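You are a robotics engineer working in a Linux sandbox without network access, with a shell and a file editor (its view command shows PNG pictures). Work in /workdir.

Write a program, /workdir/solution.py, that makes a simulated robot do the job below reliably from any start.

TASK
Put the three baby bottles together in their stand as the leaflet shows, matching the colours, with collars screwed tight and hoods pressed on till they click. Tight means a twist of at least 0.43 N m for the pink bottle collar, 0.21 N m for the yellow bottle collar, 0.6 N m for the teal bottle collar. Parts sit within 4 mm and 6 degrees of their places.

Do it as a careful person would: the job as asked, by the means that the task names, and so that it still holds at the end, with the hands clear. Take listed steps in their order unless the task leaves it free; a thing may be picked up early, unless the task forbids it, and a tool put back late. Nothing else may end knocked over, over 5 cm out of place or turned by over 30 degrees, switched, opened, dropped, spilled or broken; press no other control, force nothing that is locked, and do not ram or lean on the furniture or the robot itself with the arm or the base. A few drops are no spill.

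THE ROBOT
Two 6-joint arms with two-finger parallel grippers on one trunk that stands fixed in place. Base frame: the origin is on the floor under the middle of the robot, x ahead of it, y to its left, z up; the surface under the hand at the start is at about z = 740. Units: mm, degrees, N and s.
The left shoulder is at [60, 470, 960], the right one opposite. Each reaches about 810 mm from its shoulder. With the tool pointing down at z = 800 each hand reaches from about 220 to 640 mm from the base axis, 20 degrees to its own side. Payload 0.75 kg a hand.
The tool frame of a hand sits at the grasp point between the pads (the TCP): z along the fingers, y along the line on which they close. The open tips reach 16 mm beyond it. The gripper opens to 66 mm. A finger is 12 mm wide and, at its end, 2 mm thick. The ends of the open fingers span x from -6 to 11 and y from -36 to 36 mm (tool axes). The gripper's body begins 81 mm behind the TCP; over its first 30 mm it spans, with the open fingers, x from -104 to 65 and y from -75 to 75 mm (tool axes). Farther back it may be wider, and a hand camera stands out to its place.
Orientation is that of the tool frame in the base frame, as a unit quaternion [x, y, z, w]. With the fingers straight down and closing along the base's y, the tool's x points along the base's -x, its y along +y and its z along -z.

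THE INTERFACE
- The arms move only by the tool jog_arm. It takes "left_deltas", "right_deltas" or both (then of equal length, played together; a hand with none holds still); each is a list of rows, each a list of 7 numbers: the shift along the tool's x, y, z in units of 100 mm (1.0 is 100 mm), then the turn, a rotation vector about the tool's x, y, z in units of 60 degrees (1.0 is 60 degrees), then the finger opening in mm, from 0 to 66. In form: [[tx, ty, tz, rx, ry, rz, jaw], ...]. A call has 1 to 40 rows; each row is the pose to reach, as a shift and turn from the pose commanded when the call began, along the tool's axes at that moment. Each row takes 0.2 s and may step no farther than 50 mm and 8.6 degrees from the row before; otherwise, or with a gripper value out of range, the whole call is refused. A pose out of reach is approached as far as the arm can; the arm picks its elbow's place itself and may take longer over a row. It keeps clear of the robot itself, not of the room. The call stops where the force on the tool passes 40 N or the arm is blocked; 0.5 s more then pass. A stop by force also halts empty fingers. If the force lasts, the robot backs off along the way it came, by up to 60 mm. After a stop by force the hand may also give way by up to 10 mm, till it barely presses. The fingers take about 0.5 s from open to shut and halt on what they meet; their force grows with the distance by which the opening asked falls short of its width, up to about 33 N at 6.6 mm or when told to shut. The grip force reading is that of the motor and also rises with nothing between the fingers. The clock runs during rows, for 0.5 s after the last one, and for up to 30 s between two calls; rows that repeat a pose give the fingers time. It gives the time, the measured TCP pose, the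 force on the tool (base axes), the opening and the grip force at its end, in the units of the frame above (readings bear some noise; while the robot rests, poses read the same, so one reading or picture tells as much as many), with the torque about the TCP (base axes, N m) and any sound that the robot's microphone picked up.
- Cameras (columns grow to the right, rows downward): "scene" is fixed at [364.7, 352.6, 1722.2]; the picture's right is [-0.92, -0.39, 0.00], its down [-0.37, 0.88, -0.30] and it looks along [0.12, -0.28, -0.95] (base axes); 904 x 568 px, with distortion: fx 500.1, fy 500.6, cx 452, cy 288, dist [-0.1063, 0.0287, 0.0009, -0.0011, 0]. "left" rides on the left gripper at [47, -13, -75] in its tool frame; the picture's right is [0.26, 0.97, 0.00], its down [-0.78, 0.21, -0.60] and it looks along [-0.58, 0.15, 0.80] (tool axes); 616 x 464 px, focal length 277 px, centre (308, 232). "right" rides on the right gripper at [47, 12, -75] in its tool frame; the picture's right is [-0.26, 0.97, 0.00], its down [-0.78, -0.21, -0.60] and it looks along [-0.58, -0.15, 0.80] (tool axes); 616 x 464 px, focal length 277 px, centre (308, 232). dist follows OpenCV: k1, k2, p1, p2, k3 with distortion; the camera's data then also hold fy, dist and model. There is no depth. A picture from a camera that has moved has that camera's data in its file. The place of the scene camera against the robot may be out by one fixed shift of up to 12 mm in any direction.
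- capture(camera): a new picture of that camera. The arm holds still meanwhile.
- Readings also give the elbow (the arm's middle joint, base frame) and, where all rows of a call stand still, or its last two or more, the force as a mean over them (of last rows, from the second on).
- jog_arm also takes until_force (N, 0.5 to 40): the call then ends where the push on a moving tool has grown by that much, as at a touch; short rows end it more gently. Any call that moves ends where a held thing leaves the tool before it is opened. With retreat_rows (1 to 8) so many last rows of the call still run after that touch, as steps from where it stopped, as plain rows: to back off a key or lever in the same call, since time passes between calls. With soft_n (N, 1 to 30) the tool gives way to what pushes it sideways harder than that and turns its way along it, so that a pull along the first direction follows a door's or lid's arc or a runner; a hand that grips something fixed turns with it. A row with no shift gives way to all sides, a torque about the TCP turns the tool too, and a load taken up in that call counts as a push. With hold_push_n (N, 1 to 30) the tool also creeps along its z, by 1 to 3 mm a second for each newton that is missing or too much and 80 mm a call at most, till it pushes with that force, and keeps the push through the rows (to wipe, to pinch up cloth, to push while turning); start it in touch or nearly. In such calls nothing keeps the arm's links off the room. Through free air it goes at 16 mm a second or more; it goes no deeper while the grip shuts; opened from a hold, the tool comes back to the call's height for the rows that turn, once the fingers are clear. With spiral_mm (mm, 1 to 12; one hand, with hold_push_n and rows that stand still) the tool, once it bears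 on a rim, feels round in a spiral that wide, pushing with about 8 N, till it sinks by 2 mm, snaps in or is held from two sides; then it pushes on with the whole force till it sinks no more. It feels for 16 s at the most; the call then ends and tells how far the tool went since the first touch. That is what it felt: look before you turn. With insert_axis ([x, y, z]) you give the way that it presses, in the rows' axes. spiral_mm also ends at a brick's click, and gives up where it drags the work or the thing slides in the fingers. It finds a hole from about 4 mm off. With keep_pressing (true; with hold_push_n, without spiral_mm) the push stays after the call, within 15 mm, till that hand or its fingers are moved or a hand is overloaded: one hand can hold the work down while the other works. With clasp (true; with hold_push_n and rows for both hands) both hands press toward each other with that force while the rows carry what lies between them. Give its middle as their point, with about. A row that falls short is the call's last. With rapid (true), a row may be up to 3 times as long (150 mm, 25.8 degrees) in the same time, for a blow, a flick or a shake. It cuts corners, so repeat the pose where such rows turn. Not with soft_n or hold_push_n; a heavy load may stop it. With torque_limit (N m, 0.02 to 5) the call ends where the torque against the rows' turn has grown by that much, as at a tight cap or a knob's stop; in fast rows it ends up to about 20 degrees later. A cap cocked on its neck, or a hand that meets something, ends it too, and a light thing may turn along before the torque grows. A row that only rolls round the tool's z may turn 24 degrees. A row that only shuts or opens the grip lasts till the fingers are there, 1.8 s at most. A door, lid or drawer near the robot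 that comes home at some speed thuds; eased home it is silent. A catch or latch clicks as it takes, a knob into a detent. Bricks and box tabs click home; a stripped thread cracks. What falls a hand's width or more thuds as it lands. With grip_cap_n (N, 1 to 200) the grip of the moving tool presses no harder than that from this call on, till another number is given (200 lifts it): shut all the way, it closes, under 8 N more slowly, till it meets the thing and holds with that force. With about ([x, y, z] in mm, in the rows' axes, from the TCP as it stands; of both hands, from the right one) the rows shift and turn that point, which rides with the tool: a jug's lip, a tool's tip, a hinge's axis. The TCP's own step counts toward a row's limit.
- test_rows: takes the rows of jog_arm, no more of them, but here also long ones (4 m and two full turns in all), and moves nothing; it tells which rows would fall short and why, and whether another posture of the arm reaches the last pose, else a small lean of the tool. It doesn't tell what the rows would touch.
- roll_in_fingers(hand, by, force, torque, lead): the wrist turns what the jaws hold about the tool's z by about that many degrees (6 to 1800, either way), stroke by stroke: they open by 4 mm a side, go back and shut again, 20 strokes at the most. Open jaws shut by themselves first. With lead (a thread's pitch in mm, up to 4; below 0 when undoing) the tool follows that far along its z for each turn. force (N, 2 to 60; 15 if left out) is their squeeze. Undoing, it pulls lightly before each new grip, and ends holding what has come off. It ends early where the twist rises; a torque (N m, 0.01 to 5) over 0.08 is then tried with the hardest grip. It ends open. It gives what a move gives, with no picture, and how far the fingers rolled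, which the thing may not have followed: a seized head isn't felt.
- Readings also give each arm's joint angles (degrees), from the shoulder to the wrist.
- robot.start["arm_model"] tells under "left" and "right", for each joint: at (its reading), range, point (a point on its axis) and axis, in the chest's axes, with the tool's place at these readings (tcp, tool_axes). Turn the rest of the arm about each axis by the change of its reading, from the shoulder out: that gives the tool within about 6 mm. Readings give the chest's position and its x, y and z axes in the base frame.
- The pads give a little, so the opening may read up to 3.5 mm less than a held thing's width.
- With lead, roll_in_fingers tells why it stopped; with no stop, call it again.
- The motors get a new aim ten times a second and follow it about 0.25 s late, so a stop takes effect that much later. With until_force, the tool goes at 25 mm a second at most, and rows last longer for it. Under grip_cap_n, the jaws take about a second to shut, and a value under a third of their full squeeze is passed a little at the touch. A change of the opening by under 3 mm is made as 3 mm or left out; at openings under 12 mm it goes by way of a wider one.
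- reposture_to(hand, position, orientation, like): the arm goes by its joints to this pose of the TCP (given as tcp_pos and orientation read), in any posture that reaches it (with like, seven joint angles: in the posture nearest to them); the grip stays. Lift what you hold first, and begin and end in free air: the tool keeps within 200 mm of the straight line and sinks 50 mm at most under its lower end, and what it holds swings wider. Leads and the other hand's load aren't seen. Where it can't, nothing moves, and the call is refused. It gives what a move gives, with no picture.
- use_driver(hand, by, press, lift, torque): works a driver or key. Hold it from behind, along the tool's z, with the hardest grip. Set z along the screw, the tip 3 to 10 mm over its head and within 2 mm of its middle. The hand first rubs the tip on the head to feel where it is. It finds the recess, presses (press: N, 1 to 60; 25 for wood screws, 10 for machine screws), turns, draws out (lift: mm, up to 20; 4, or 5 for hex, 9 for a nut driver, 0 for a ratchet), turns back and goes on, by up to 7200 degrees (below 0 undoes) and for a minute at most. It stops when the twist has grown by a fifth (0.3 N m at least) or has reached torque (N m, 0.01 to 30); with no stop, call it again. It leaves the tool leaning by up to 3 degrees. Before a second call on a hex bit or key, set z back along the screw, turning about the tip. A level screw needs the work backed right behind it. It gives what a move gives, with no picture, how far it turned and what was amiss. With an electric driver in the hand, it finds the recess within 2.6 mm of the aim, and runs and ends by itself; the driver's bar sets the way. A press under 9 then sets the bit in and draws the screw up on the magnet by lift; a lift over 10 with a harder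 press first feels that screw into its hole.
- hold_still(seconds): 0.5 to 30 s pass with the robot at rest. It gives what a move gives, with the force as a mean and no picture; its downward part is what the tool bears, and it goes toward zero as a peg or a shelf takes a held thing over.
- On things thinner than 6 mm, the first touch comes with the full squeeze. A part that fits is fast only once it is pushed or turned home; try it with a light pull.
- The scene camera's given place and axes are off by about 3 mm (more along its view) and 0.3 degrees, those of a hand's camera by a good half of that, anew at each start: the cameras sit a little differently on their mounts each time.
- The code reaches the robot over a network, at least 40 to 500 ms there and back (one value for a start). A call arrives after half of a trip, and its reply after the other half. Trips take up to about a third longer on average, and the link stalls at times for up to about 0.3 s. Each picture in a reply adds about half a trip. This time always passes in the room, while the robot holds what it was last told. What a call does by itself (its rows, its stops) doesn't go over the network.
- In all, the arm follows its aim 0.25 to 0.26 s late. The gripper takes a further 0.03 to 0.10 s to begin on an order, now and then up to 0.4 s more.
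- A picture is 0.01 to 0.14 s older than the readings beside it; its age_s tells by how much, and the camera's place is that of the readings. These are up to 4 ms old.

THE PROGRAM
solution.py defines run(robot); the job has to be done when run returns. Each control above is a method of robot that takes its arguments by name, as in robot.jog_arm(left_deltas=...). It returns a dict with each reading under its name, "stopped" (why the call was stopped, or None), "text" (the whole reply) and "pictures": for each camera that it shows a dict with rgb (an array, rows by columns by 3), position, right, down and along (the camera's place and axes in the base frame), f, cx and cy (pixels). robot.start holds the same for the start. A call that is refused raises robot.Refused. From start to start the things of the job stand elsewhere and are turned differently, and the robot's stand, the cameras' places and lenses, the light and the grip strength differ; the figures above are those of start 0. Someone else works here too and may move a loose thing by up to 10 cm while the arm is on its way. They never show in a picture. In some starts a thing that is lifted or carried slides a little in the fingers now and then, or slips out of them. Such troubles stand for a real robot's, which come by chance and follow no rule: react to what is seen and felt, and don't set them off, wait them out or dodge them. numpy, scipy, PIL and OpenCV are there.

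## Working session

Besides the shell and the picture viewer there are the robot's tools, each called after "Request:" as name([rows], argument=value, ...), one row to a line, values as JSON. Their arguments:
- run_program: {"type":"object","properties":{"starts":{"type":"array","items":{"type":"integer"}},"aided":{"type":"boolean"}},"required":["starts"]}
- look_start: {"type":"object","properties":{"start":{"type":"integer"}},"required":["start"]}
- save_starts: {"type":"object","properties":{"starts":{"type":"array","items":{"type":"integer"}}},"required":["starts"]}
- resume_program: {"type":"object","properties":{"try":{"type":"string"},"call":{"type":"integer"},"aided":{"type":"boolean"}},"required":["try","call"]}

Start 0 reads:
clock: 0.0
left_tcp_pos: [383.2, 240.5, 996.9]
left_orientation: [0.0, 1.0, 0.003, -0.004]
left_wrist_force: [-0.2, 0.3, 0.1]
left_wrist_torque: [-0.01, 0.0, -0.02]
left_finger_gap: 65.9
left_grip_force: 0.0
left_joint angles: [35.4, 8.5, 0.0, 91.3, 0.0, 80.9, 35.4]
left_elbow: [144.0, 410.0, 1248.1]
right_tcp_pos: [345.3, -79.0, 1002.2]
right_orientation: [-0.001, 1.0, -0.005, -0.004]
right_wrist_force: [-0.4, 0.5, -0.1]
right_wrist_torque: [0.01, -0.02, 0.02]
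right_finger_gap: 65.9
right_grip_force: 0.0
right_joint angles: [53.9, 26.4, 0.0, 63.7, 0.0, 90.7, 53.7]
right_elbow: [170.1, -318.9, 1201.9]
chest position: [0.1, -0.0, 959.9]
chest axes: [[1.0, 0.0, 0.0], [0.0, 1.0, 0.0], [0.0, 0.0, 1.0]]
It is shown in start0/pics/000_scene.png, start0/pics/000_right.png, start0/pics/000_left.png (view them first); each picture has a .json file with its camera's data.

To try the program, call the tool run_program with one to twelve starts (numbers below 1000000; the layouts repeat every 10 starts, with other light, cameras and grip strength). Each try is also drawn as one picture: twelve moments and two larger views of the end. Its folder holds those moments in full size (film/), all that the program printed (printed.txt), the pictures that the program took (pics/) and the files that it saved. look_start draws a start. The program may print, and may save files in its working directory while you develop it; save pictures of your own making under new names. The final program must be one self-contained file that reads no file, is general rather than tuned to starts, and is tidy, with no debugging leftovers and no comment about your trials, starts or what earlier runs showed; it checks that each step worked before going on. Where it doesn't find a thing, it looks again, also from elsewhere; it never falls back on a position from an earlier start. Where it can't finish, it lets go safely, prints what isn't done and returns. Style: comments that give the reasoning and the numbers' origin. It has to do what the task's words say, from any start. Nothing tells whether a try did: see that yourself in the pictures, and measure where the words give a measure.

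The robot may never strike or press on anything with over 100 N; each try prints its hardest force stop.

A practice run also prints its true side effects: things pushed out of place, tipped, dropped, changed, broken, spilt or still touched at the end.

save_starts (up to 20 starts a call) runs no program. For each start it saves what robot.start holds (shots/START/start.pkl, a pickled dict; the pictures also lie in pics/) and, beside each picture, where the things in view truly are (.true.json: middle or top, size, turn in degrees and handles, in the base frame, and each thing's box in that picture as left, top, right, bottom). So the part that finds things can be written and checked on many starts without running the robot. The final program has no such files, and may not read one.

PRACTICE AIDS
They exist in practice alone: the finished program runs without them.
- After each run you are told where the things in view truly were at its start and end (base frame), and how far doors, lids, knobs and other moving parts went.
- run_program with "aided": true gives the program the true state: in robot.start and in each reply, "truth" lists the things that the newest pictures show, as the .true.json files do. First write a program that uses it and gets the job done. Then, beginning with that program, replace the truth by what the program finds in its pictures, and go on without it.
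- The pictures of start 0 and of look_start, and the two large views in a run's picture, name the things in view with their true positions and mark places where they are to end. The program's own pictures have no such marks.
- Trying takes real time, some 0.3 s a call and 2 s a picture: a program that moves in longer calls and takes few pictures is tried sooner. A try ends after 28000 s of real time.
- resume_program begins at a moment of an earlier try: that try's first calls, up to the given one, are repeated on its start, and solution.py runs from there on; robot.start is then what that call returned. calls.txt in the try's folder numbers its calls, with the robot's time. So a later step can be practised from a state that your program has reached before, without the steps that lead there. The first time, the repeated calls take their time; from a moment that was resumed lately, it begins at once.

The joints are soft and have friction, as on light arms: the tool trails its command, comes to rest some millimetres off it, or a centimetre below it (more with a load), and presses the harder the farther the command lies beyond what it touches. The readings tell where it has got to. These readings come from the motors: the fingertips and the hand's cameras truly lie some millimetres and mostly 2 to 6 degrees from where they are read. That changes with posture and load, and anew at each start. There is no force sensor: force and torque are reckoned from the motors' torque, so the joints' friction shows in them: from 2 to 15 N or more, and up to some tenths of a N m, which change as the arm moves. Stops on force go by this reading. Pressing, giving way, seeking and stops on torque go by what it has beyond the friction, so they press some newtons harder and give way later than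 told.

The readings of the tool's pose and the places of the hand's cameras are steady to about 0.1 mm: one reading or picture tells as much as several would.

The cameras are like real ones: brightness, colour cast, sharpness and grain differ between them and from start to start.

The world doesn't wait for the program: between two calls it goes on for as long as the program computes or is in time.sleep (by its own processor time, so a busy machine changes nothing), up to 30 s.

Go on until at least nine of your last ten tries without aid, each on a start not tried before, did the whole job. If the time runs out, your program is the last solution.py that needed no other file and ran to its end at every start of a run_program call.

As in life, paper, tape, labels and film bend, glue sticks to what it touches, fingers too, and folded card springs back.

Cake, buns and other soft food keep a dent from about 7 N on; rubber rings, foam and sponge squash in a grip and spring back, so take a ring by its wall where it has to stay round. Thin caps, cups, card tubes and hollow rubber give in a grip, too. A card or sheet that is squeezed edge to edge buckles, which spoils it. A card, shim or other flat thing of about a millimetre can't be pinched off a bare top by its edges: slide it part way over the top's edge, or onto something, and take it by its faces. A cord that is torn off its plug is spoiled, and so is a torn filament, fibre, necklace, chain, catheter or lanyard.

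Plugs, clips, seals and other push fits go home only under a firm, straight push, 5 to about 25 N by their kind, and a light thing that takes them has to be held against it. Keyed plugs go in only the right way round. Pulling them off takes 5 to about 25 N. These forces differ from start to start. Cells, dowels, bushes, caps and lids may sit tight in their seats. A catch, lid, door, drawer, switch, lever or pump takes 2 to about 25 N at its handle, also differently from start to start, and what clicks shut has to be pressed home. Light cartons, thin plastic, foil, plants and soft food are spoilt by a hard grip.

```bash
cd /workdir; ls -laR . | head -50; cat start0/pics/*.json; nproc; free -g; python3 -V
```

```text
.:
total 16
drwxr-xr-x  4 agent agent 4096 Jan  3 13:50 .
drwxr-xr-x 22 root  root  4096 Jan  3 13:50 ..
drwxr-xr-x  2 agent agent 4096 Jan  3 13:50 pics
drwxr-xr-x  3 agent agent 4096 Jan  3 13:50 start0

./pics:
total 8
drwxr-xr-x 2 agent agent 4096 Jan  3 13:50 .
drwxr-xr-x 4 agent agent 4096 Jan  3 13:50 ..

./start0:
total 12
drwxr-xr-x 3 agent agent 4096 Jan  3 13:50 .
drwxr-xr-x 4 agent agent 4096 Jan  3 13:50 ..
drwxr-xr-x 2 agent agent 4096 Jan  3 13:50 pics

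./start0/pics:
total 1464
drwxr-xr-x 2 agent agent   4096 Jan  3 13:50 .
drwxr-xr-x 3 agent agent   4096 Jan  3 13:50 ..
-rw-r--r-- 1 agent agent    194 Jan  1  1970 000_left.json
-rw-r--r-- 1 agent agent 425640 Jan  1  1970 000_left.png
-rw-r--r-- 1 agent agent    198 Jan  1  1970 000_right.json
-rw-r--r-- 1 agent agent 315253 Jan  1  1970 000_right.png
-rw-r--r-- 1 agent agent    275 Jan  1  1970 000_scene.json
-rw-r--r-- 1 agent agent 733296 Jan  1  1970 000_scene.png
{"position": [337.3, 228.1, 1073.0], "right": [-0.2568, 0.9664, 0.0092], "down": [0.7817, 0.2021, 0.59], "along": [0.5684, 0.1587, -0.8073], "f": 277.3, "cx": 308.0, "cy": 232.0, "age_s": 0.016}{"position": [298.9, -66.6, 1077.5], "right": [0.2535, 0.9672, -0.0139], "down": [0.7818, -0.1964, 0.5918], "along": [0.5697, -0.1608, -0.8059], "f": 277.3, "cx": 308.0, "cy": 232.0, "age_s": 0.016}{"position": [364.7, 352.6, 1722.2], "right": [-0.9208, -0.3899, 0.0], "down": [-0.3716, 0.8776, -0.3027], "along": [0.1181, -0.2788, -0.9531], "f": 500.1, "cx": 452.0, "cy": 288.0, "fy": 500.6, "dist": [-0.1063, 0.0287, 0.0009, -0.0011, 0], "model": "radial", "age_s": 0.06}2
               total        used        free      shared  buff/cache   available
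Mem:               3           0           3           0           0           3
Swap:              0           0           0
Python 3.13.15
```

View /workdir/start0/pics/000_scene.png

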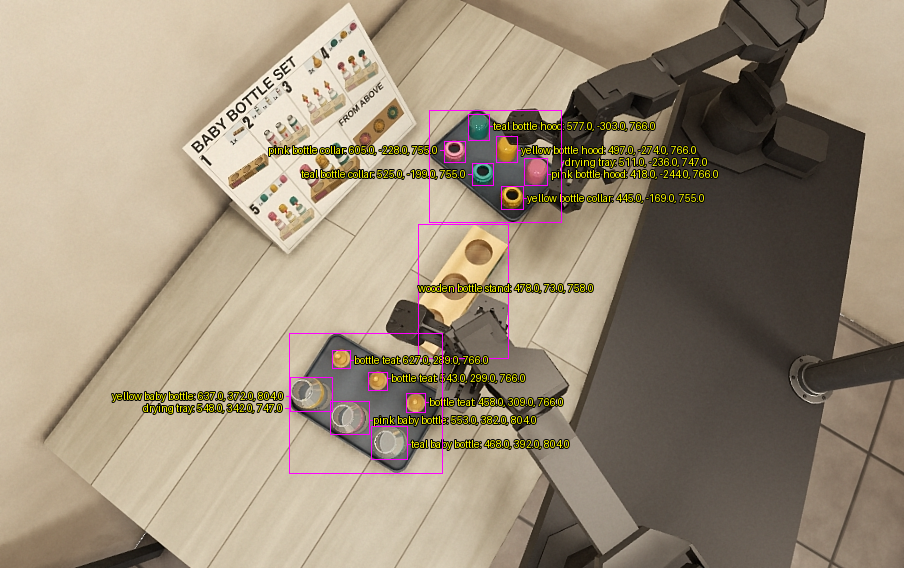

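View /workdir/start0/pics/000_right.png

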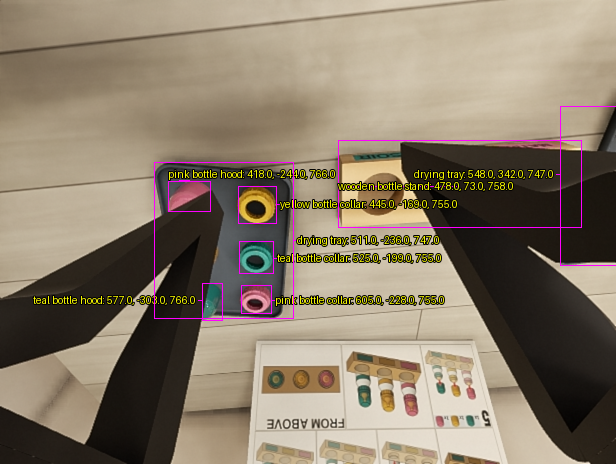

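View /workdir/start0/pics/000_left.png

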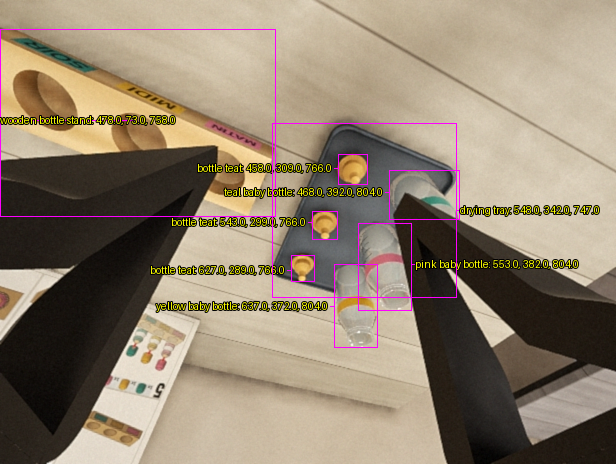

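Request:
save_starts(starts=[0,1,2,3,4,5,6,7,8,9,10,11,12,13,14,15,16,17,18,19])

```text
shots/0: start.pkl, pics/000_scene.true.json, pics/000_right.true.json, pics/000_left.true.json
shots/1: start.pkl, pics/000_scene.true.json, pics/000_right.true.json, pics/000_left.true.json
shots/2: start.pkl, pics/000_scene.true.json, pics/000_right.true.json, pics/000_left.true.json
shots/3: start.pkl, pics/000_scene.true.json, pics/000_right.true.json, pics/000_left.true.json
shots/4: start.pkl, pics/000_scene.true.json, pics/000_right.true.json, pics/000_left.true.json
shots/5: start.pkl, pics/000_scene.true.json, pics/000_right.true.json, pics/000_left.true.json
shots/6: start.pkl, pics/000_scene.true.json, pics/000_right.true.json, pics/000_left.true.json
shots/7: start.pkl, pics/000_scene.true.json, pics/000_right.true.json, pics/000_left.true.json
shots/8: start.pkl, pics/000_scene.true.json, pics/000_right.true.json, pics/000_left.true.json
shots/9: start.pkl, pics/000_scene.true.json, pics/000_right.true.json, pics/000_left.true.json
shots/10: start.pkl, pics/000_scene.true.json, pics/000_right.true.json, pics/000_left.true.json
shots/11: start.pkl, pics/000_scene.true.json, pics/000_right.true.json, pics/000_left.true.json
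shots/12: start.pkl, pics/000_scene.true.json, pics/000_right.true.json, pics/000_left.true.json
shots/13: start.pkl, pics/000_scene.true.json, pics/000_right.true.json, pics/000_left.true.json
shots/14: start.pkl, pics/000_scene.true.json, pics/000_right.true.json, pics/000_left.true.json
shots/15: start.pkl, pics/000_scene.true.json, pics/000_right.true.json, pics/000_left.true.json
shots/16: start.pkl, pics/000_scene.true.json, pics/000_right.true.json, pics/000_left.true.json
shots/17: start.pkl, pics/000_scene.true.json, pics/000_right.true.json, pics/000_left.true.json
shots/18: start.pkl, pics/000_scene.true.json, pics/000_right.true.json, pics/000_left.true.json
shots/19: start.pkl, pics/000_scene.true.json, pics/000_right.true.json, pics/000_left.true.json
```

```bash
cd /workdir; ls shots/0/pics; cat shots/0/pics/000_scene.true.json; python3 -c "
import pickle
s=pickle.load(open('shots/0/start.pkl','rb'))
for k,v in s.items():
    if k=='pictures':
        for c,p in v.items(): print(c,{a:(b.shape if a=='rgb' else b) for a,b in p.items()})
    else: print(k,':',v)
"; pip list 2>/dev/null
```

```text
000_left.json
000_left.png
000_left.true.json
000_right.json
000_right.png
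000_right.true.json
000_scene.json
000_scene.png
000_scene.true.json
{"time_s": 0.0, "things": [{"name": "wooden bottle stand", "centre": [478.0, 73.0, 758.0], "size": [270.0, 84.0, 36.0], "yaw": -101.0, "tilt": 0, "foot_top_z": [740.0, 776.0], "box": [418, 224, 508, 358]}, {"name": "pink baby bottle", "centre": [553.0, 382.0, 804.0], "size": [54.0, 54.0, 118.0], "yaw": -97.0, "tilt": 0, "foot_top_z": [745.0, 863.0], "box": [330, 401, 369, 434]}, {"name": "bottle teat", "centre": [458.0, 309.0, 766.0], "size": [35.0, 35.0, 43.0], "yaw": -97.0, "tilt": 0, "foot_top_z": [745.0, 788.0], "box": [406, 393, 425, 412]}, {"name": "yellow baby bottle", "centre": [637.0, 372.0, 804.0], "size": [54.0, 54.0, 118.0], "yaw": -72.0, "tilt": 0, "foot_top_z": [745.0, 863.0], "box": [290, 377, 332, 411]}, {"name": "bottle teat", "centre": [543.0, 299.0, 766.0], "size": [35.0, 35.0, 43.0], "yaw": -97.0, "tilt": 0, "foot_top_z": [745.0, 788.0], "box": [368, 372, 387, 390]}, {"name": "teal baby bottle", "centre": [468.0, 392.0, 804.0], "size": [54.0, 54.0, 118.0], "yaw": -47.0, "tilt": 0, "foot_top_z": [745.0, 863.0], "box": [371, 426, 407, 459]}, {"name": "bottle teat", "centre": [627.0, 289.0, 766.0], "size": [35.0, 35.0, 43.0], "yaw": -97.0, "tilt": 0, "foot_top_z": [745.0, 788.0], "box": [332, 350, 350, 368]}, {"name": "pink bottle collar", "centre": [605.0, -228.0, 755.0], "size": [48.0, 48.0, 20.0], "yaw": -110.0, "tilt": 0, "foot_top_z": [745.0, 765.0], "box": [444, 141, 465, 162]}, {"name": "pink bottle hood", "centre": [418.0, -244.0, 766.0], "size": [46.0, 46.0, 43.0], "yaw": -110.0, "tilt": 0, "foot_top_z": [745.0, 788.0], "box": [524, 158, 547, 185]}, {"name": "yellow bottle collar", "centre": [445.0, -169.0, 755.0], "size": [48.0, 48.0, 20.0], "yaw": -110.0, "tilt": 0, "foot_top_z":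 [745.0, 765.0], "box": [501, 186, 523, 209]}, {"name": "yellow bottle hood", "centre": [497.0, -274.0, 766.0], "size": [46.0, 46.0, 43.0], "yaw": -110.0, "tilt": 0, "foot_top_z": [745.0, 788.0], "box": [496, 136, 517, 162]}, {"name": "teal bottle collar", "centre": [525.0, -199.0, 755.0], "size": [48.0, 48.0, 20.0], "yaw": -110.0, "tilt": 0, "foot_top_z": [745.0, 765.0], "box": [472, 163, 493, 185]}, {"name": "teal bottle hood", "centre": [577.0, -303.0, 766.0], "size": [46.0, 46.0, 43.0], "yaw": -110.0, "tilt": 0, "foot_top_z": [745.0, 788.0], "box": [468, 114, 489, 140]}, {"name": "drying tray", "centre": [548.0, 342.0, 747.0], "size": [170.0, 260.0, 14.0], "yaw": -97.0, "tilt": 0, "foot_top_z": [740.0, 754.0], "box": [289, 333, 442, 473]}, {"name": "drying tray", "centre": [511.0, -236.0, 747.0], "size": [170.0, 260.0, 14.0], "yaw": -110.0, "tilt": 0, "foot_top_z": [740.0, 754.0], "box": [429, 110, 561, 222]}]}stopped : None
text : clock: 0.0
left_tcp_pos: [383.2, 240.5, 996.9]
left_orientation: [0.0, 1.0, 0.003, -0.004]
left_wrist_force: [-0.2, 0.3, 0.1]
left_wrist_torque: [-0.01, 0.0, -0.02]
left_finger_gap: 65.9
left_grip_force: 0.0
left_joint angles: [35.4, 8.5, 0.0, 91.3, 0.0, 80.9, 35.4]
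left_elbow: [144.0, 410.0, 1248.1]
right_tcp_pos: [345.3, -79.0, 1002.2]
right_orientation: [-0.001, 1.0, -0.005, -0.004]
right_wrist_force: [-0.4, 0.5, -0.1]
right_wrist_torque: [0.01, -0.02, 0.02]
right_finger_gap: 65.9
right_grip_force: 0.0
right_joint angles: [53.9, 26.4, 0.0, 63.7, 0.0, 90.7, 53.7]
right_elbow: [170.1, -318.9, 1201.9]
chest position: [0.1, -0.0, 959.9]
chest axes: [[1.0, 0.0, 0.0], [0.0, 1.0, 0.0], [0.0, 0.0, 1.0]]
clock : 0.0
left_tcp_pos : [383.2, 240.5, 996.9]
left_orientation : [0.0, 1.0, 0.003, -0.004]
left_wrist_force : [-0.2, 0.3, 0.1]
left_wrist_torque : [-0.01, 0.0, -0.02]
left_finger_gap : 65.9
left_grip_force : 0.0
left_joint angles : [35.4, 8.5, 0.0, 91.3, 0.0, 80.9, 35.4]
left_elbow : [144.0, 410.0, 1248.1]
right_tcp_pos : [345.3, -79.0, 1002.2]
right_orientation : [-0.001, 1.0, -0.005, -0.004]
right_wrist_force : [-0.4, 0.5, -0.1]
right_wrist_torque : [0.01, -0.02, 0.02]
right_finger_gap : 65.9
right_grip_force : 0.0
right_joint angles : [53.9, 26.4, 0.0, 63.7, 0.0, 90.7, 53.7]
right_elbow : [170.1, -318.9, 1201.9]
chest position : [0.1, -0.0, 959.9]
chest axes : [[1.0, 0.0, 0.0], [0.0, 1.0, 0.0], [0.0, 0.0, 1.0]]
scene {'position': array([ 364.7,  352.6, 1722.2]), 'right': array([-0.9208, -0.3899,  0.    ]), 'down': array([-0.3716,  0.8776, -0.3027]), 'along': array([ 0.1181, -0.2788, -0.9531]), 'f': 500.1, 'cx': 452.0, 'cy': 288.0, 'fy': 500.6, 'dist': array([-0.1063,  0.0287,  0.0009, -0.0011,  0.    ]), 'model': 'radial', 'age_s': 0.06, 'rgb': (568, 904, 3)}
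right {'position': array([ 298.9,  -66.6, 1077.5]), 'right': array([ 0.2535,  0.9672, -0.0139]), 'down': array([ 0.7818, -0.1964,  0.5918]), 'along': array([ 0.5697, -0.1608, -0.8059]), 'f': 277.3, 'cx': 308.0, 'cy': 232.0, 'age_s': 0.016, 'rgb': (464, 616, 3)}
left {'position': array([ 337.3,  228.1, 1073. ]), 'right': array([-0.2568,  0.9664,  0.0092]), 'down': array([0.7817, 0.2021, 0.59  ]), 'along': array([ 0.5684,  0.1587, -0.8073]), 'f': 277.3, 'cx': 308.0, 'cy': 232.0, 'age_s': 0.016, 'rgb': (464, 616, 3)}
arm_model : {'left': {'at': [35.41, 8.49, 0.0, 91.32, -0.03, 80.93, 35.38], 'range': [[-175.0, 175.0], [-104.0, 70.0], [0.0, 0.0], [2.0, 178.0], [-175.0, 175.0], [-105.0, 126.0], [-175.0, 175.0]], 'point': [[60.0, 470.0, -48.0], [60.0, 470.0, 0.0], [60.0, 470.0, 0.0], [144.1, 410.2, 287.9], [304.7, 296.0, 253.8], [385.0, 238.9, 236.8], [384.0, 239.7, 132.0]], 'axis': [[0.0, 0.0, -1.0], [0.5794, 0.815, 0.0], [0.0, 0.0, 0.0], [0.5794, 0.815, 0.0], [-0.8031, 0.5709, 0.1705], [0.5795, 0.815, 0.0005], [0.0103, -0.0079, 0.9999]], 'slides': [False, False, False, False, False, False, False], 'tcp': [383.1, 240.5, 37.0], 'tool_axes': [[-1.0, -0.0003, 0.0095], [-0.0002, 1.0, 0.0079], [-0.0095, 0.0079, -0.9999]]}, 'right': {'at': [53.89, 26.38, 0.0, 63.7, 0.05, 90.72, 53.73], 'range': [[-175.0, 175.0], [-104.0, 70.0], [0.0, 0.0], [2.0, 178.0], [-175.0, 175.0], [-105.0, 126.0], [-175.0, 175.0]], 'point': [[60.0, -470.0, -48.1], [60.0, -470.0, 0.0], [60.0, -470.0, 0.0], [170.0, -319.2, 242.3], [287.8, -157.6, 242.0], [346.8, -76.8, 241.9], [345.8, -78.0, 137.2]], 'axis': [[0.0, 0.0, 1.0], [-0.8079, 0.5893, 0.0], [0.0, 0.0, 0.0], [-0.8079, 0.5893, 0.0], [0.5893, 0.8079, -0.0014], [-0.8079, 0.5893, 0.0008], [-0.0089, -0.0109, -0.9999]], 'slides': [False, False, False, False,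 False, False, False], 'tcp': [345.1, -79.0, 42.2], 'tool_axes': [[-1.0, -0.002, 0.0082], [-0.0021, 0.9999, -0.0109], [-0.0081, -0.0109, -0.9999]]}}
```

```bash
cd /workdir; python3 -c "
import json
for s in range(20):
    t=json.load(open(f'shots/{s}/pics/000_scene.true.json'))
    print('--',s, open(f'shots/{s}/pics/000_scene.json').read()[:400])
    if s<11:
      for x in t['things']: print('  ',x['name'],x['centre'],x['size'],x['yaw'],x['tilt'],x['foot_top_z'],{k:v for k,v in x.items() if k not in ('name','centre','size','yaw','tilt','foot_top_z','box')})
"
python3 -c "
from PIL import Image
ims=[Image.open(f'/workdir/shots/{s}/pics/000_scene.png') for s in range(10)]
print([i.size for i in ims])
for k in range(3):
    W=Image.new('RGB',(1808,1136))
    for j,i in enumerate(ims[k*4:k*4+4]): W.paste(i,((j%2)*904,(j//2)*568))
    W.save(f'/tmp/m{k}.png')
"
```

```text
-- 0 {"position": [364.7, 352.6, 1722.2], "right": [-0.9208, -0.3899, 0.0], "down": [-0.3716, 0.8776, -0.3027], "along": [0.1181, -0.2788, -0.9531], "f": 500.1, "cx": 452.0, "cy": 288.0, "fy": 500.6, "dist": [-0.1063, 0.0287, 0.0009, -0.0011, 0], "model": "radial", "age_s": 0.06}
   wooden bottle stand [478.0, 73.0, 758.0] [270.0, 84.0, 36.0] -101.0 0 [740.0, 776.0] {}
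   pink baby bottle [553.0, 382.0, 804.0] [54.0, 54.0, 118.0] -97.0 0 [745.0, 863.0] {}
   bottle teat [458.0, 309.0, 766.0] [35.0, 35.0, 43.0] -97.0 0 [745.0, 788.0] {}
   yellow baby bottle [637.0, 372.0, 804.0] [54.0, 54.0, 118.0] -72.0 0 [745.0, 863.0] {}
   bottle teat [543.0, 299.0, 766.0] [35.0, 35.0, 43.0] -97.0 0 [745.0, 788.0] {}
   teal baby bottle [468.0, 392.0, 804.0] [54.0, 54.0, 118.0] -47.0 0 [745.0, 863.0] {}
   bottle teat [627.0, 289.0, 766.0] [35.0, 35.0, 43.0] -97.0 0 [745.0, 788.0] {}
   pink bottle collar [605.0, -228.0, 755.0] [48.0, 48.0, 20.0] -110.0 0 [745.0, 765.0] {}
   pink bottle hood [418.0, -244.0, 766.0] [46.0, 46.0, 43.0] -110.0 0 [745.0, 788.0] {}
   yellow bottle collar [445.0, -169.0, 755.0] [48.0, 48.0, 20.0] -110.0 0 [745.0, 765.0] {}
   yellow bottle hood [497.0, -274.0, 766.0] [46.0, 46.0, 43.0] -110.0 0 [745.0, 788.0] {}
   teal bottle collar [525.0, -199.0, 755.0] [48.0, 48.0, 20.0] -110.0 0 [745.0, 765.0] {}
   teal bottle hood [577.0, -303.0, 766.0] [46.0, 46.0, 43.0] -110.0 0 [745.0, 788.0] {}
   drying tray [548.0, 342.0, 747.0] [170.0, 260.0, 14.0] -97.0 0 [740.0, 754.0] {}
   drying tray [511.0, -236.0, 747.0] [170.0, 260.0, 14.0] -110.0 0 [740.0, 754.0] {}
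-- 1 {"position": [298.8, 221.2, 1826.1], "right": [-0.4153, -0.9097, 0.0], "down": [-0.8786, 0.401, -0.2593], "along": [0.2359, -0.1077, -0.9658], "f": 600.7, "cx": 452.0, "cy": 288.0, "fy": 601.3, "dist": [-0.1063, 0.0287, 0.0009, -0.0011, 0], "model": "radial", "age_s": 0.094}
   wooden bottle stand [504.0, 103.0, 758.0] [270.0, 84.0, 36.0] -75.0 0 [740.0, 776.0] {}
   pink baby bottle [676.0, 413.0, 804.0] [54.0, 54.0, 118.0] -104.0 0 [745.0, 863.0] {}
   bottle teat [574.0, 351.0, 766.0] [35.0, 35.0, 43.0] -104.0 0 [745.0, 788.0] {}
   yellow baby bottle [759.0, 393.0, 804.0] [54.0, 54.0, 118.0] -79.0 0 [745.0, 863.0] {}
   bottle teat [657.0, 331.0, 766.0] [35.0, 35.0, 43.0] -104.0 0 [745.0, 788.0] {}
   teal baby bottle [594.0, 433.0, 804.0] [54.0, 54.0, 118.0] -54.0 0 [745.0, 863.0] {}
   bottle teat [739.0, 311.0, 766.0] [35.0, 35.0, 43.0] -104.0 0 [745.0, 788.0] {}
   pink bottle collar [518.0, -113.0, 755.0] [48.0, 48.0, 20.0] -101.0 0 [745.0, 765.0] {}
   pink bottle hood [337.0, -160.0, 766.0] [46.0, 46.0, 43.0] -101.0 0 [745.0, 788.0] {}
   yellow bottle collar [351.0, -82.0, 755.0] [48.0, 48.0, 20.0] -101.0 0 [745.0, 765.0] {}
   yellow bottle hood [420.0, -176.0, 766.0] [46.0, 46.0, 43.0] -101.0 0 [745.0, 788.0] {}
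   teal bottle collar [435.0, -97.0, 755.0] [48.0, 48.0, 20.0] -101.0 0 [745.0, 765.0] {}
   teal bottle hood [504.0, -192.0, 766.0] [46.0, 46.0, 43.0] -101.0 0 [745.0, 788.0] {}
   drying tray [667.0, 374.0, 747.0] [170.0, 260.0, 14.0] -104.0 0 [740.0, 754.0] {}
   drying tray [427.0, -137.0, 747.0] [170.0, 260.0, 14.0] -101.0 0 [740.0, 754.0] {}
-- 2 {"position": [236.1, 454.6, 1867.6], "right": [-0.7882, -0.6154, 0.0], "down": [-0.5602, 0.7175, -0.4139], "along": [0.2547, -0.3263, -0.9103], "f": 702.5, "cx": 452.0, "cy": 288.0, "fy": 703.3, "dist": [-0.1063, 0.0287, 0.0009, -0.0011, 0], "model": "radial", "age_s": 0.053}
   wooden bottle stand [465.0, 84.0, 758.0] [270.0, 84.0, 36.0] -80.0 0 [740.0, 776.0] {}
   pink baby bottle [632.0, 397.0, 804.0] [54.0, 54.0, 118.0] -106.0 0 [745.0, 863.0] {}
   bottle teat [526.0, 341.0, 766.0] [35.0, 35.0, 43.0] -106.0 0 [745.0, 788.0] {}
   yellow baby bottle [713.0, 373.0, 804.0] [54.0, 54.0, 118.0] -81.0 0 [745.0, 863.0] {}
   bottle teat [608.0, 316.0, 766.0] [35.0, 35.0, 43.0] -106.0 0 [745.0, 788.0] {}
   teal baby bottle [550.0, 421.0, 804.0] [54.0, 54.0, 118.0] -56.0 0 [745.0, 863.0] {}
   bottle teat [689.0, 292.0, 766.0] [35.0, 35.0, 43.0] -106.0 0 [745.0, 788.0] {}
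   pink bottle collar [653.0, -163.0, 755.0] [48.0, 48.0, 20.0] -93.0 0 [745.0, 765.0] {}
   pink bottle hood [479.0, -234.0, 766.0] [46.0, 46.0, 43.0] -93.0 0 [745.0, 788.0] {}
   yellow bottle collar [483.0, -154.0, 755.0] [48.0, 48.0, 20.0] -93.0 0 [745.0, 765.0] {}
   yellow bottle hood [564.0, -239.0, 766.0] [46.0, 46.0, 43.0] -93.0 0 [745.0, 788.0] {}
   teal bottle collar [568.0, -159.0, 755.0] [48.0, 48.0, 20.0] -93.0 0 [745.0, 765.0] {}
   teal bottle hood [649.0, -243.0, 766.0] [46.0, 46.0, 43.0] -93.0 0 [745.0, 788.0] {}
   drying tray [566.0, -199.0, 747.0] [170.0, 260.0, 14.0] -93.0 0 [740.0, 754.0] {}
-- 3 {"position": [177.7, 54.9, 2111.5], "right": [0.1409, -0.99, 0.0], "down": [-0.9523, -0.1356, -0.2732], "along": [0.2705, 0.0385, -0.962], "f": 702.5, "cx": 452.0, "cy": 288.0, "fy": 703.3, "dist": [-0.1063, 0.0287, 0.0009, -0.0011, 0], "model": "radial", "age_s": 0.048}
   wooden bottle stand [544.0, 85.0, 758.0] [270.0, 84.0, 36.0] -82.0 0 [740.0, 776.0] {}
   pink baby bottle [450.0, 420.0, 804.0] [54.0, 54.0, 118.0] -77.0 0 [745.0, 863.0] {}
   bottle teat [386.0, 319.0, 766.0] [35.0, 35.0, 43.0] -77.0 0 [745.0, 788.0] {}
   yellow baby bottle [533.0, 439.0, 804.0] [54.0, 54.0, 118.0] -52.0 0 [745.0, 863.0] {}
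   bottle teat [469.0, 338.0, 766.0] [35.0, 35.0, 43.0] -77.0 0 [745.0, 788.0] {}
   teal baby bottle [367.0, 401.0, 804.0] [54.0, 54.0, 118.0] -27.0 0 [745.0, 863.0] {}
   bottle teat [552.0, 357.0, 766.0] [35.0, 35.0, 43.0] -77.0 0 [745.0, 788.0] {}
   pink bottle collar [625.0, -167.0, 755.0] [48.0, 48.0, 20.0] -80.0 0 [745.0, 765.0] {}
   pink bottle hood [471.0, -275.0, 766.0] [46.0, 46.0, 43.0] -80.0 0 [745.0, 788.0] {}
   yellow bottle collar [457.0, -196.0, 755.0] [48.0, 48.0, 20.0] -80.0 0 [745.0, 765.0] {}
   yellow bottle hood [554.0, -260.0, 766.0] [46.0, 46.0, 43.0] -80.0 0 [745.0, 788.0] {}
   teal bottle collar [541.0, -181.0, 755.0] [48.0, 48.0, 20.0] -80.0 0 [745.0, 765.0] {}
   teal bottle hood [638.0, -246.0, 766.0] [46.0, 46.0, 43.0] -80.0 0 [745.0, 788.0] {}
   drying tray [459.0, 381.0, 747.0] [170.0, 260.0, 14.0] -77.0 0 [740.0, 754.0] {}
   drying tray [548.0, -221.0, 747.0] [170.0, 260.0, 14.0] -80.0 0 [740.0, 754.0] {}
-- 4 {"position": [377.2, 10.9, 1760.1], "right": [0.6683, -0.7439, 0.0], "down": [-0.7319, -0.6575, -0.1791], "along": [0.1332, 0.1197, -0.9838], "f": 518.8, "cx": 452.0, "cy": 288.0, "fy": 519.4, "dist": [-0.1063, 0.0287, 0.0009, -0.0011, 0], "model": "radial", "age_s": 0.093}
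   wooden bottle stand [589.0, 108.0, 758.0] [270.0, 84.0, 36.0] -98.0 0 [740.0, 776.0] {}
   pink baby bottle [541.0, 413.0, 804.0] [54.0, 54.0, 118.0] -102.0 0 [745.0, 863.0] {}
   bottle teat [440.0, 350.0, 766.0] [35.0, 35.0, 43.0] -102.0 0 [745.0, 788.0] {}
   yellow baby bottle [624.0, 395.0, 804.0] [54.0, 54.0, 118.0] -77.0 0 [745.0, 863.0] {}
   bottle teat [523.0, 331.0, 766.0] [35.0, 35.0, 43.0] -102.0 0 [745.0, 788.0] {}
   teal baby bottle [458.0, 432.0, 804.0] [54.0, 54.0, 118.0] -52.0 0 [745.0, 863.0] {}
   bottle teat [606.0, 313.0, 766.0] [35.0, 35.0, 43.0] -102.0 0 [745.0, 788.0] {}
   pink bottle collar [653.0, -167.0, 755.0] [48.0, 48.0, 20.0] -105.0 0 [745.0, 765.0] {}
   pink bottle hood [468.0, -199.0, 766.0] [46.0, 46.0, 43.0] -105.0 0 [745.0, 788.0] {}
   yellow bottle collar [489.0, -122.0, 755.0] [48.0, 48.0, 20.0] -105.0 0 [745.0, 765.0] {}
   yellow bottle hood [550.0, -222.0, 766.0] [46.0, 46.0, 43.0] -105.0 0 [745.0, 788.0] {}
   teal bottle collar [571.0, -144.0, 755.0] [48.0, 48.0, 20.0] -105.0 0 [745.0, 765.0] {}
   teal bottle hood [632.0, -244.0, 766.0] [46.0, 46.0, 43.0] -105.0 0 [745.0, 788.0] {}
   drying tray [561.0, -183.0, 747.0] [170.0, 260.0, 14.0] -105.0 0 [740.0, 754.0] {}
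   drying tray [533.0, 374.0, 747.0] [170.0, 260.0, 14.0] -102.0 0 [740.0, 754.0] {}
-- 5 {"position": [328.0, 328.4, 1731.2], "right": [-0.7744, -0.6326, 0.0], "down": [-0.5948, 0.7281, -0.3408], "along": [0.2156, -0.2639, -0.9401], "f": 617.4, "cx": 452.0, "cy": 288.0, "fy": 618.0, "dist": [-0.1063, 0.0287, 0.0009, -0.0011, 0], "model": "radial", "age_s": 0.118}
   wooden bottle stand [564.0, 130.0, 758.0] [270.0, 84.0, 36.0] -93.0 0 [740.0, 776.0] {}
   pink baby bottle [648.0, 410.0, 804.0] [54.0, 54.0, 118.0] -96.0 0 [745.0, 863.0] {}
   bottle teat [554.0, 336.0, 766.0] [35.0, 35.0, 43.0] -96.0 0 [745.0, 788.0] {}
   yellow baby bottle [732.0, 401.0, 804.0] [54.0, 54.0, 118.0] -71.0 0 [745.0, 863.0] {}
   bottle teat [639.0, 326.0, 766.0] [35.0, 35.0, 43.0] -96.0 0 [745.0, 788.0] {}
   teal baby bottle [563.0, 419.0, 804.0] [54.0, 54.0, 118.0] -46.0 0 [745.0, 863.0] {}
   bottle teat [723.0, 317.0, 766.0] [35.0, 35.0, 43.0] -96.0 0 [745.0, 788.0] {}
   pink bottle collar [546.0, -126.0, 755.0] [48.0, 48.0, 20.0] -100.0 0 [745.0, 765.0] {}
   pink bottle hood [364.0, -174.0, 766.0] [46.0, 46.0, 43.0] -100.0 0 [745.0, 788.0] {}
   yellow bottle collar [379.0, -95.0, 755.0] [48.0, 48.0, 20.0] -100.0 0 [745.0, 765.0] {}
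   yellow bottle hood [448.0, -189.0, 766.0] [46.0, 46.0, 43.0] -100.0 0 [745.0, 788.0] {}
   teal bottle collar [462.0, -110.0, 755.0] [48.0, 48.0, 20.0] -100.0 0 [745.0, 765.0] {}
   teal bottle hood [532.0, -204.0, 766.0] [46.0, 46.0, 43.0] -100.0 0 [745.0, 788.0] {}
   drying tray [455.0, -150.0, 747.0] [170.0, 260.0, 14.0] -100.0 0 [740.0, 754.0] {}
   drying tray [643.0, 370.0, 747.0] [170.0, 260.0, 14.0] -96.0 0 [740.0, 754.0] {}
-- 6 {"position": [422.2, 318.7, 1692.1], "right": [-0.9754, -0.2204, 0.0], "down": [-0.2091, 0.9255, -0.3158], "along": [0.0696, -0.308, -0.9488], "f": 550.3, "cx": 452.0, "cy": 288.0, "fy": 550.9, "dist": [-0.1063, 0.0287, 0.0009, -0.0011, 0], "model": "radial", "age_s": 0.106}
   wooden bottle stand [485.0, 16.0, 758.0] [270.0, 84.0, 36.0] -102.0 0 [740.0, 776.0] {}
   pink baby bottle [606.0, 304.0, 804.0] [54.0, 54.0, 118.0] -101.0 0 [745.0, 863.0] {}
   bottle teat [507.0, 237.0, 766.0] [35.0, 35.0, 43.0] -101.0 0 [745.0, 788.0] {}
   yellow baby bottle [689.0, 288.0, 804.0] [54.0, 54.0, 118.0] -76.0 0 [745.0, 863.0] {}
   bottle teat [590.0, 221.0, 766.0] [35.0, 35.0, 43.0] -101.0 0 [745.0, 788.0] {}
   teal baby bottle [522.0, 320.0, 804.0] [54.0, 54.0, 118.0] -51.0 0 [745.0, 863.0] {}
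   bottle teat [674.0, 206.0, 766.0] [35.0, 35.0, 43.0] -101.0 0 [745.0, 788.0] {}
   pink bottle collar [604.0, -230.0, 755.0] [48.0, 48.0, 20.0] -87.0 0 [745.0, 765.0] {}
   pink bottle hood [439.0, -319.0, 766.0] [46.0, 46.0, 43.0] -87.0 0 [745.0, 788.0] {}
   yellow bottle collar [434.0, -240.0, 755.0] [48.0, 48.0, 20.0] -87.0 0 [745.0, 765.0] {}
   yellow bottle hood [524.0, -315.0, 766.0] [46.0, 46.0, 43.0] -87.0 0 [745.0, 788.0] {}
   teal bottle collar [519.0, -235.0, 755.0] [48.0, 48.0, 20.0] -87.0 0 [745.0, 765.0] {}
   teal bottle hood [609.0, -310.0, 766.0] [46.0, 46.0, 43.0] -87.0 0 [745.0, 788.0] {}
   drying tray [521.0, -275.0, 747.0] [170.0, 260.0, 14.0] -87.0 0 [740.0, 754.0] {}
   drying tray [598.0, 265.0, 747.0] [170.0, 260.0, 14.0] -101.0 0 [740.0, 754.0] {}
-- 7 {"position": [77.0, -308.5, 1767.5], "right": [0.5788, -0.8155, 0.0], "down": [-0.6963, -0.4943, -0.5204], "along": [0.4244, 0.3012, -0.8539], "f": 562.5, "cx": 452.0, "cy": 288.0, "fy": 563.1, "dist": [-0.1063, 0.0287, 0.0009, -0.0011, 0], "model": "radial", "age_s": 0.097}
   wooden bottle stand [521.0, 39.0, 758.0] [270.0, 84.0, 36.0] -102.0 0 [740.0, 776.0] {}
   pink baby bottle [631.0, 350.0, 804.0] [54.0, 54.0, 118.0] -111.0 0 [745.0, 863.0] {}
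   bottle teat [522.0, 301.0, 766.0] [35.0, 35.0, 43.0] -111.0 0 [745.0, 788.0] {}
   yellow baby bottle [711.0, 320.0, 804.0] [54.0, 54.0, 118.0] -86.0 0 [745.0, 863.0] {}
   bottle teat [602.0, 271.0, 766.0] [35.0, 35.0, 43.0] -111.0 0 [745.0, 788.0] {}
   teal baby bottle [552.0, 380.0, 804.0] [54.0, 54.0, 118.0] -61.0 0 [745.0, 863.0] {}
   bottle teat [681.0, 241.0, 766.0] [35.0, 35.0, 43.0] -111.0 0 [745.0, 788.0] {}
   pink bottle collar [593.0, -229.0, 755.0] [48.0, 48.0, 20.0] -80.0 0 [745.0, 765.0] {}
   pink bottle hood [440.0, -337.0, 766.0] [46.0, 46.0, 43.0] -80.0 0 [745.0, 788.0] {}
   yellow bottle collar [426.0, -258.0, 755.0] [48.0, 48.0, 20.0] -80.0 0 [745.0, 765.0] {}
   yellow bottle hood [523.0, -322.0, 766.0] [46.0, 46.0, 43.0] -80.0 0 [745.0, 788.0] {}
   teal bottle collar [510.0, -243.0, 755.0] [48.0, 48.0, 20.0] -80.0 0 [745.0, 765.0] {}
   teal bottle hood [607.0, -307.0, 766.0] [46.0, 46.0, 43.0] -80.0 0 [745.0, 788.0] {}
   drying tray [517.0, -283.0, 747.0] [170.0, 260.0, 14.0] -80.0 0 [740.0, 754.0] {}
-- 8 {"position": [176.4, -328.1, 1617.1], "right": [0.7937, -0.6083, 0.0], "down": [-0.4957, -0.6468, -0.5796], "along": [0.3526, 0.46, -0.8149], "f": 620.8, "cx": 452.0, "cy": 288.0, "fy": 621.5, "dist": [-0.1063, 0.0287, 0.0009, -0.0011, 0], "model": "radial", "age_s": 0.046}
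   wooden bottle stand [555.0, 125.0, 758.0] [270.0, 84.0, 36.0] -107.0 0 [740.0, 776.0] {}
   pink baby bottle [482.0, 440.0, 804.0] [54.0, 54.0, 118.0] -99.0 0 [745.0, 863.0] {}
   bottle teat [385.0, 370.0, 766.0] [35.0, 35.0, 43.0] -99.0 0 [745.0, 788.0] {}
   yellow baby bottle [566.0, 426.0, 804.0] [54.0, 54.0, 118.0] -74.0 0 [745.0, 863.0] {}
   bottle teat [468.0, 357.0, 766.0] [35.0, 35.0, 43.0] -99.0 0 [745.0, 788.0] {}
   teal baby bottle [398.0, 453.0, 804.0] [54.0, 54.0, 118.0] -49.0 0 [745.0, 863.0] {}
   bottle teat [552.0, 343.0, 766.0] [35.0, 35.0, 43.0] -99.0 0 [745.0, 788.0] {}
   pink bottle collar [655.0, -164.0, 755.0] [48.0, 48.0, 20.0] -102.0 0 [745.0, 765.0] {}
   pink bottle hood [472.0, -206.0, 766.0] [46.0, 46.0, 43.0] -102.0 0 [745.0, 788.0] {}
   yellow bottle collar [489.0, -127.0, 755.0] [48.0, 48.0, 20.0] -102.0 0 [745.0, 765.0] {}
   yellow bottle hood [555.0, -224.0, 766.0] [46.0, 46.0, 43.0] -102.0 0 [745.0, 788.0] {}
   teal bottle collar [572.0, -146.0, 755.0] [48.0, 48.0, 20.0] -102.0 0 [745.0, 765.0] {}
   teal bottle hood [638.0, -242.0, 766.0] [46.0, 46.0, 43.0] -102.0 0 [745.0, 788.0] {}
   drying tray [476.0, 400.0, 747.0] [170.0, 260.0, 14.0] -99.0 0 [740.0, 754.0] {}
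   drying tray [563.0, -185.0, 747.0] [170.0, 260.0, 14.0] -102.0 0 [740.0, 754.0] {}
   leaflet [847.0, 202.0, 873.0] [420.0, 193.0, 265.0] -95.0 0 [740.0, 1005.0] {}
-- 9 {"position": [411.3, 491.4, 1899.2], "right": [-0.9654, -0.2609, 0.0], "down": [-0.2402, 0.8889, -0.39], "along": [0.1018, -0.3765, -0.9208], "f": 701.4, "cx": 452.0, "cy": 288.0, "fy": 702.1, "dist": [-0.1063, 0.0287, 0.0009, -0.0011, 0], "model": "radial", "age_s": 0.085}
   wooden bottle stand [496.0, 23.0, 758.0] [270.0, 84.0, 36.0] -128.0 0 [740.0, 776.0] {}
   pink baby bottle [592.0, 313.0, 804.0] [54.0, 54.0, 118.0] -107.0 0 [745.0, 863.0] {}
   bottle teat [486.0, 258.0, 766.0] [35.0, 35.0, 43.0] -107.0 0 [745.0, 788.0] {}
   yellow baby bottle [673.0, 288.0, 804.0] [54.0, 54.0, 118.0] -82.0 0 [745.0, 863.0] {}
   bottle teat [567.0, 233.0, 766.0] [35.0, 35.0, 43.0] -107.0 0 [745.0, 788.0] {}
   teal baby bottle [511.0, 338.0, 804.0] [54.0, 54.0, 118.0] -57.0 0 [745.0, 863.0] {}
   bottle teat [648.0, 208.0, 766.0] [35.0, 35.0, 43.0] -107.0 0 [745.0, 788.0] {}
   pink bottle collar [610.0, -231.0, 755.0] [48.0, 48.0, 20.0] -90.0 0 [745.0, 765.0] {}
   pink bottle hood [441.0, -312.0, 766.0] [46.0, 46.0, 43.0] -90.0 0 [745.0, 788.0] {}
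   yellow bottle collar [440.0, -232.0, 755.0] [48.0, 48.0, 20.0] -90.0 0 [745.0, 765.0] {}
   yellow bottle hood [526.0, -311.0, 766.0] [46.0, 46.0, 43.0] -90.0 0 [745.0, 788.0] {}
   teal bottle collar [525.0, -231.0, 755.0] [48.0, 48.0, 20.0] -90.0 0 [745.0, 765.0] {}
   teal bottle hood [611.0, -311.0, 766.0] [46.0, 46.0, 43.0] -90.0 0 [745.0, 788.0] {}
   drying tray [525.0, -271.0, 747.0] [170.0, 260.0, 14.0] -90.0 0 [740.0, 754.0] {}
-- 10 {"position": [412.1, 142.4, 1779.2], "right": [-0.2927, -0.9562, 0.0], "down": [-0.9483, 0.2903, -0.1284], "along": [0.1227, -0.0376, -0.9917], "f": 572.1, "cx": 452.0, "cy": 288.0, "fy": 572.6, "dist": [-0.1063, 0.0287, 0.0009, -0.0011, 0], "model": "radial", "age_s": 0.081}
   wooden bottle stand [478.0, 73.0, 758.0] [270.0, 84.0, 36.0] -101.0 0 [740.0, 776.0] {}
   pink baby bottle [553.0, 382.0, 804.0] [54.0, 54.0, 118.0] -97.0 0 [745.0, 863.0] {}
   bottle teat [458.0, 309.0, 766.0] [35.0, 35.0, 43.0] -97.0 0 [745.0, 788.0] {}
   yellow baby bottle [637.0, 372.0, 804.0] [54.0, 54.0, 118.0] -72.0 0 [745.0, 863.0] {}
   bottle teat [543.0, 299.0, 766.0] [35.0, 35.0, 43.0] -97.0 0 [745.0, 788.0] {}
   teal baby bottle [468.0, 392.0, 804.0] [54.0, 54.0, 118.0] -47.0 0 [745.0, 863.0] {}
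   bottle teat [627.0, 289.0, 766.0] [35.0, 35.0, 43.0] -97.0 0 [745.0, 788.0] {}
   pink bottle collar [605.0, -228.0, 755.0] [48.0, 48.0, 20.0] -110.0 0 [745.0, 765.0] {}
   pink bottle hood [418.0, -244.0, 766.0] [46.0, 46.0, 43.0] -110.0 0 [745.0, 788.0] {}
   yellow bottle collar [445.0, -169.0, 755.0] [48.0, 48.0, 20.0] -110.0 0 [745.0, 765.0] {}
   yellow bottle hood [497.0, -274.0, 766.0] [46.0, 46.0, 43.0] -110.0 0 [745.0, 788.0] {}
   teal bottle collar [525.0, -199.0, 755.0] [48.0, 48.0, 20.0] -110.0 0 [745.0, 765.0] {}
   teal bottle hood [577.0, -303.0, 766.0] [46.0, 46.0, 43.0] -110.0 0 [745.0, 788.0] {}
   drying tray [511.0, -236.0, 747.0] [170.0, 260.0, 14.0] -110.0 0 [740.0, 754.0] {}
   drying tray [548.0, 342.0, 747.0] [170.0, 260.0, 14.0] -97.0 0 [740.0, 754.0] {}
-- 11 {"position": [295.8, 120.5, 1899.2], "right": [-0.1309, -0.9914, 0.0], "down": [-0.9813, 0.1296, -0.1426], "along": [0.1414, -0.0187, -0.9898], "f": 608.2, "cx": 452.0, "cy": 288.0, "fy": 608.8, "dist": [-0.1063, 0.0287, 0.0009, -0.0011, 0], "model": "radial", "age_s": 0.071}
-- 12 {"position": [312.9, 134.7, 1901.5], "right": [-0.1014, -0.9948, 0.0], "down": [-0.9781, 0.0997, -0.1829], "along": [0.182, -0.0186, -0.9831], "f": 684.7, "cx": 452.0, "cy": 288.0, "fy": 685.4, "dist": [-0.1063, 0.0287, 0.0009, -0.0011, 0], "model": "radial", "age_s": 0.093}
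-- 13 {"position": [269.4, -171.8, 1733.2], "right": [0.6786, -0.7345, 0.0], "down": [-0.6974, -0.6444, -0.3136], "along": [0.2303, 0.2128, -0.9496], "f": 462.6, "cx": 452.0, "cy": 288.0, "fy": 463.1, "dist": [-0.1063, 0.0287, 0.0009, -0.0011, 0], "model": "radial", "age_s": 0.135}
-- 14 {"position": [375.7, 298.3, 1740.3], "right": [-0.8329, -0.5534, 0.0], "down": [-0.5387, 0.8108, -0.2288], "along": [0.1266, -0.1905, -0.9735], "f": 514.5, "cx": 452.0, "cy": 288.0, "fy": 515.0, "dist": [-0.1063, 0.0287, 0.0009, -0.0011, 0], "model": "radial", "age_s": 0.04}
-- 15 {"position": [317.2, 362.3, 1913.2], "right": [-0.8117, -0.584, 0.0], "down": [-0.5547, 0.771, -0.3127], "along": [0.1826, -0.2538, -0.9499], "f": 702.5, "cx": 452.0, "cy": 288.0, "fy": 703.3, "dist": [-0.1063, 0.0287, 0.0009, -0.0011, 0], "model": "radial", "age_s": 0.017}
-- 16 {"position": [377.6, 472.1, 1908.9], "right": [-0.9745, -0.2244, 0.0], "down": [-0.2065, 0.8968, -0.3914], "along": [0.0878, -0.3814, -0.9202], "f": 702.5, "cx": 452.0, "cy": 288.0, "fy": 703.3, "dist": [-0.1063, 0.0287, 0.0009, -0.0011, 0], "model": "radial", "age_s": 0.057}
-- 17 {"position": [329.0, 388.1, 1937.5], "right": [-0.912, -0.4103, 0.0], "down": [-0.3885, 0.8635, -0.3218], "along": [0.132, -0.2934, -0.9468], "f": 702.5, "cx": 452.0, "cy": 288.0, "fy": 703.3, "dist": [-0.1063, 0.0287, 0.0009, -0.0011, 0], "model": "radial", "age_s": 0.094}
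-- 18 {"position": [361.5, 378.7, 1753.0], "right": [-0.8688, -0.4951, 0.0], "down": [-0.478, 0.8387, -0.2609], "along": [0.1292, -0.2267, -0.9654], "f": 543.9, "cx": 452.0, "cy": 288.0, "fy": 544.5, "dist": [-0.1063, 0.0287, 0.0009, -0.0011, 0], "model": "radial", "age_s": 0.103}
-- 19 {"position": [302.7, 517.6, 1872.1], "right": [-0.9058, -0.4236, 0.0], "down": [-0.3816, 0.8161, -0.434], "along": [0.1839, -0.3931, -0.9009], "f": 702.5, "cx": 452.0, "cy": 288.0, "fy": 703.3, "dist": [-0.1063, 0.0287, 0.0009, -0.0011, 0], "model": "radial", "age_s": 0.06}
[(904, 568), (904, 568), (904, 568), (904, 568), (904, 568), (904, 568), (904, 568), (904, 568), (904, 568), (904, 568)]
```

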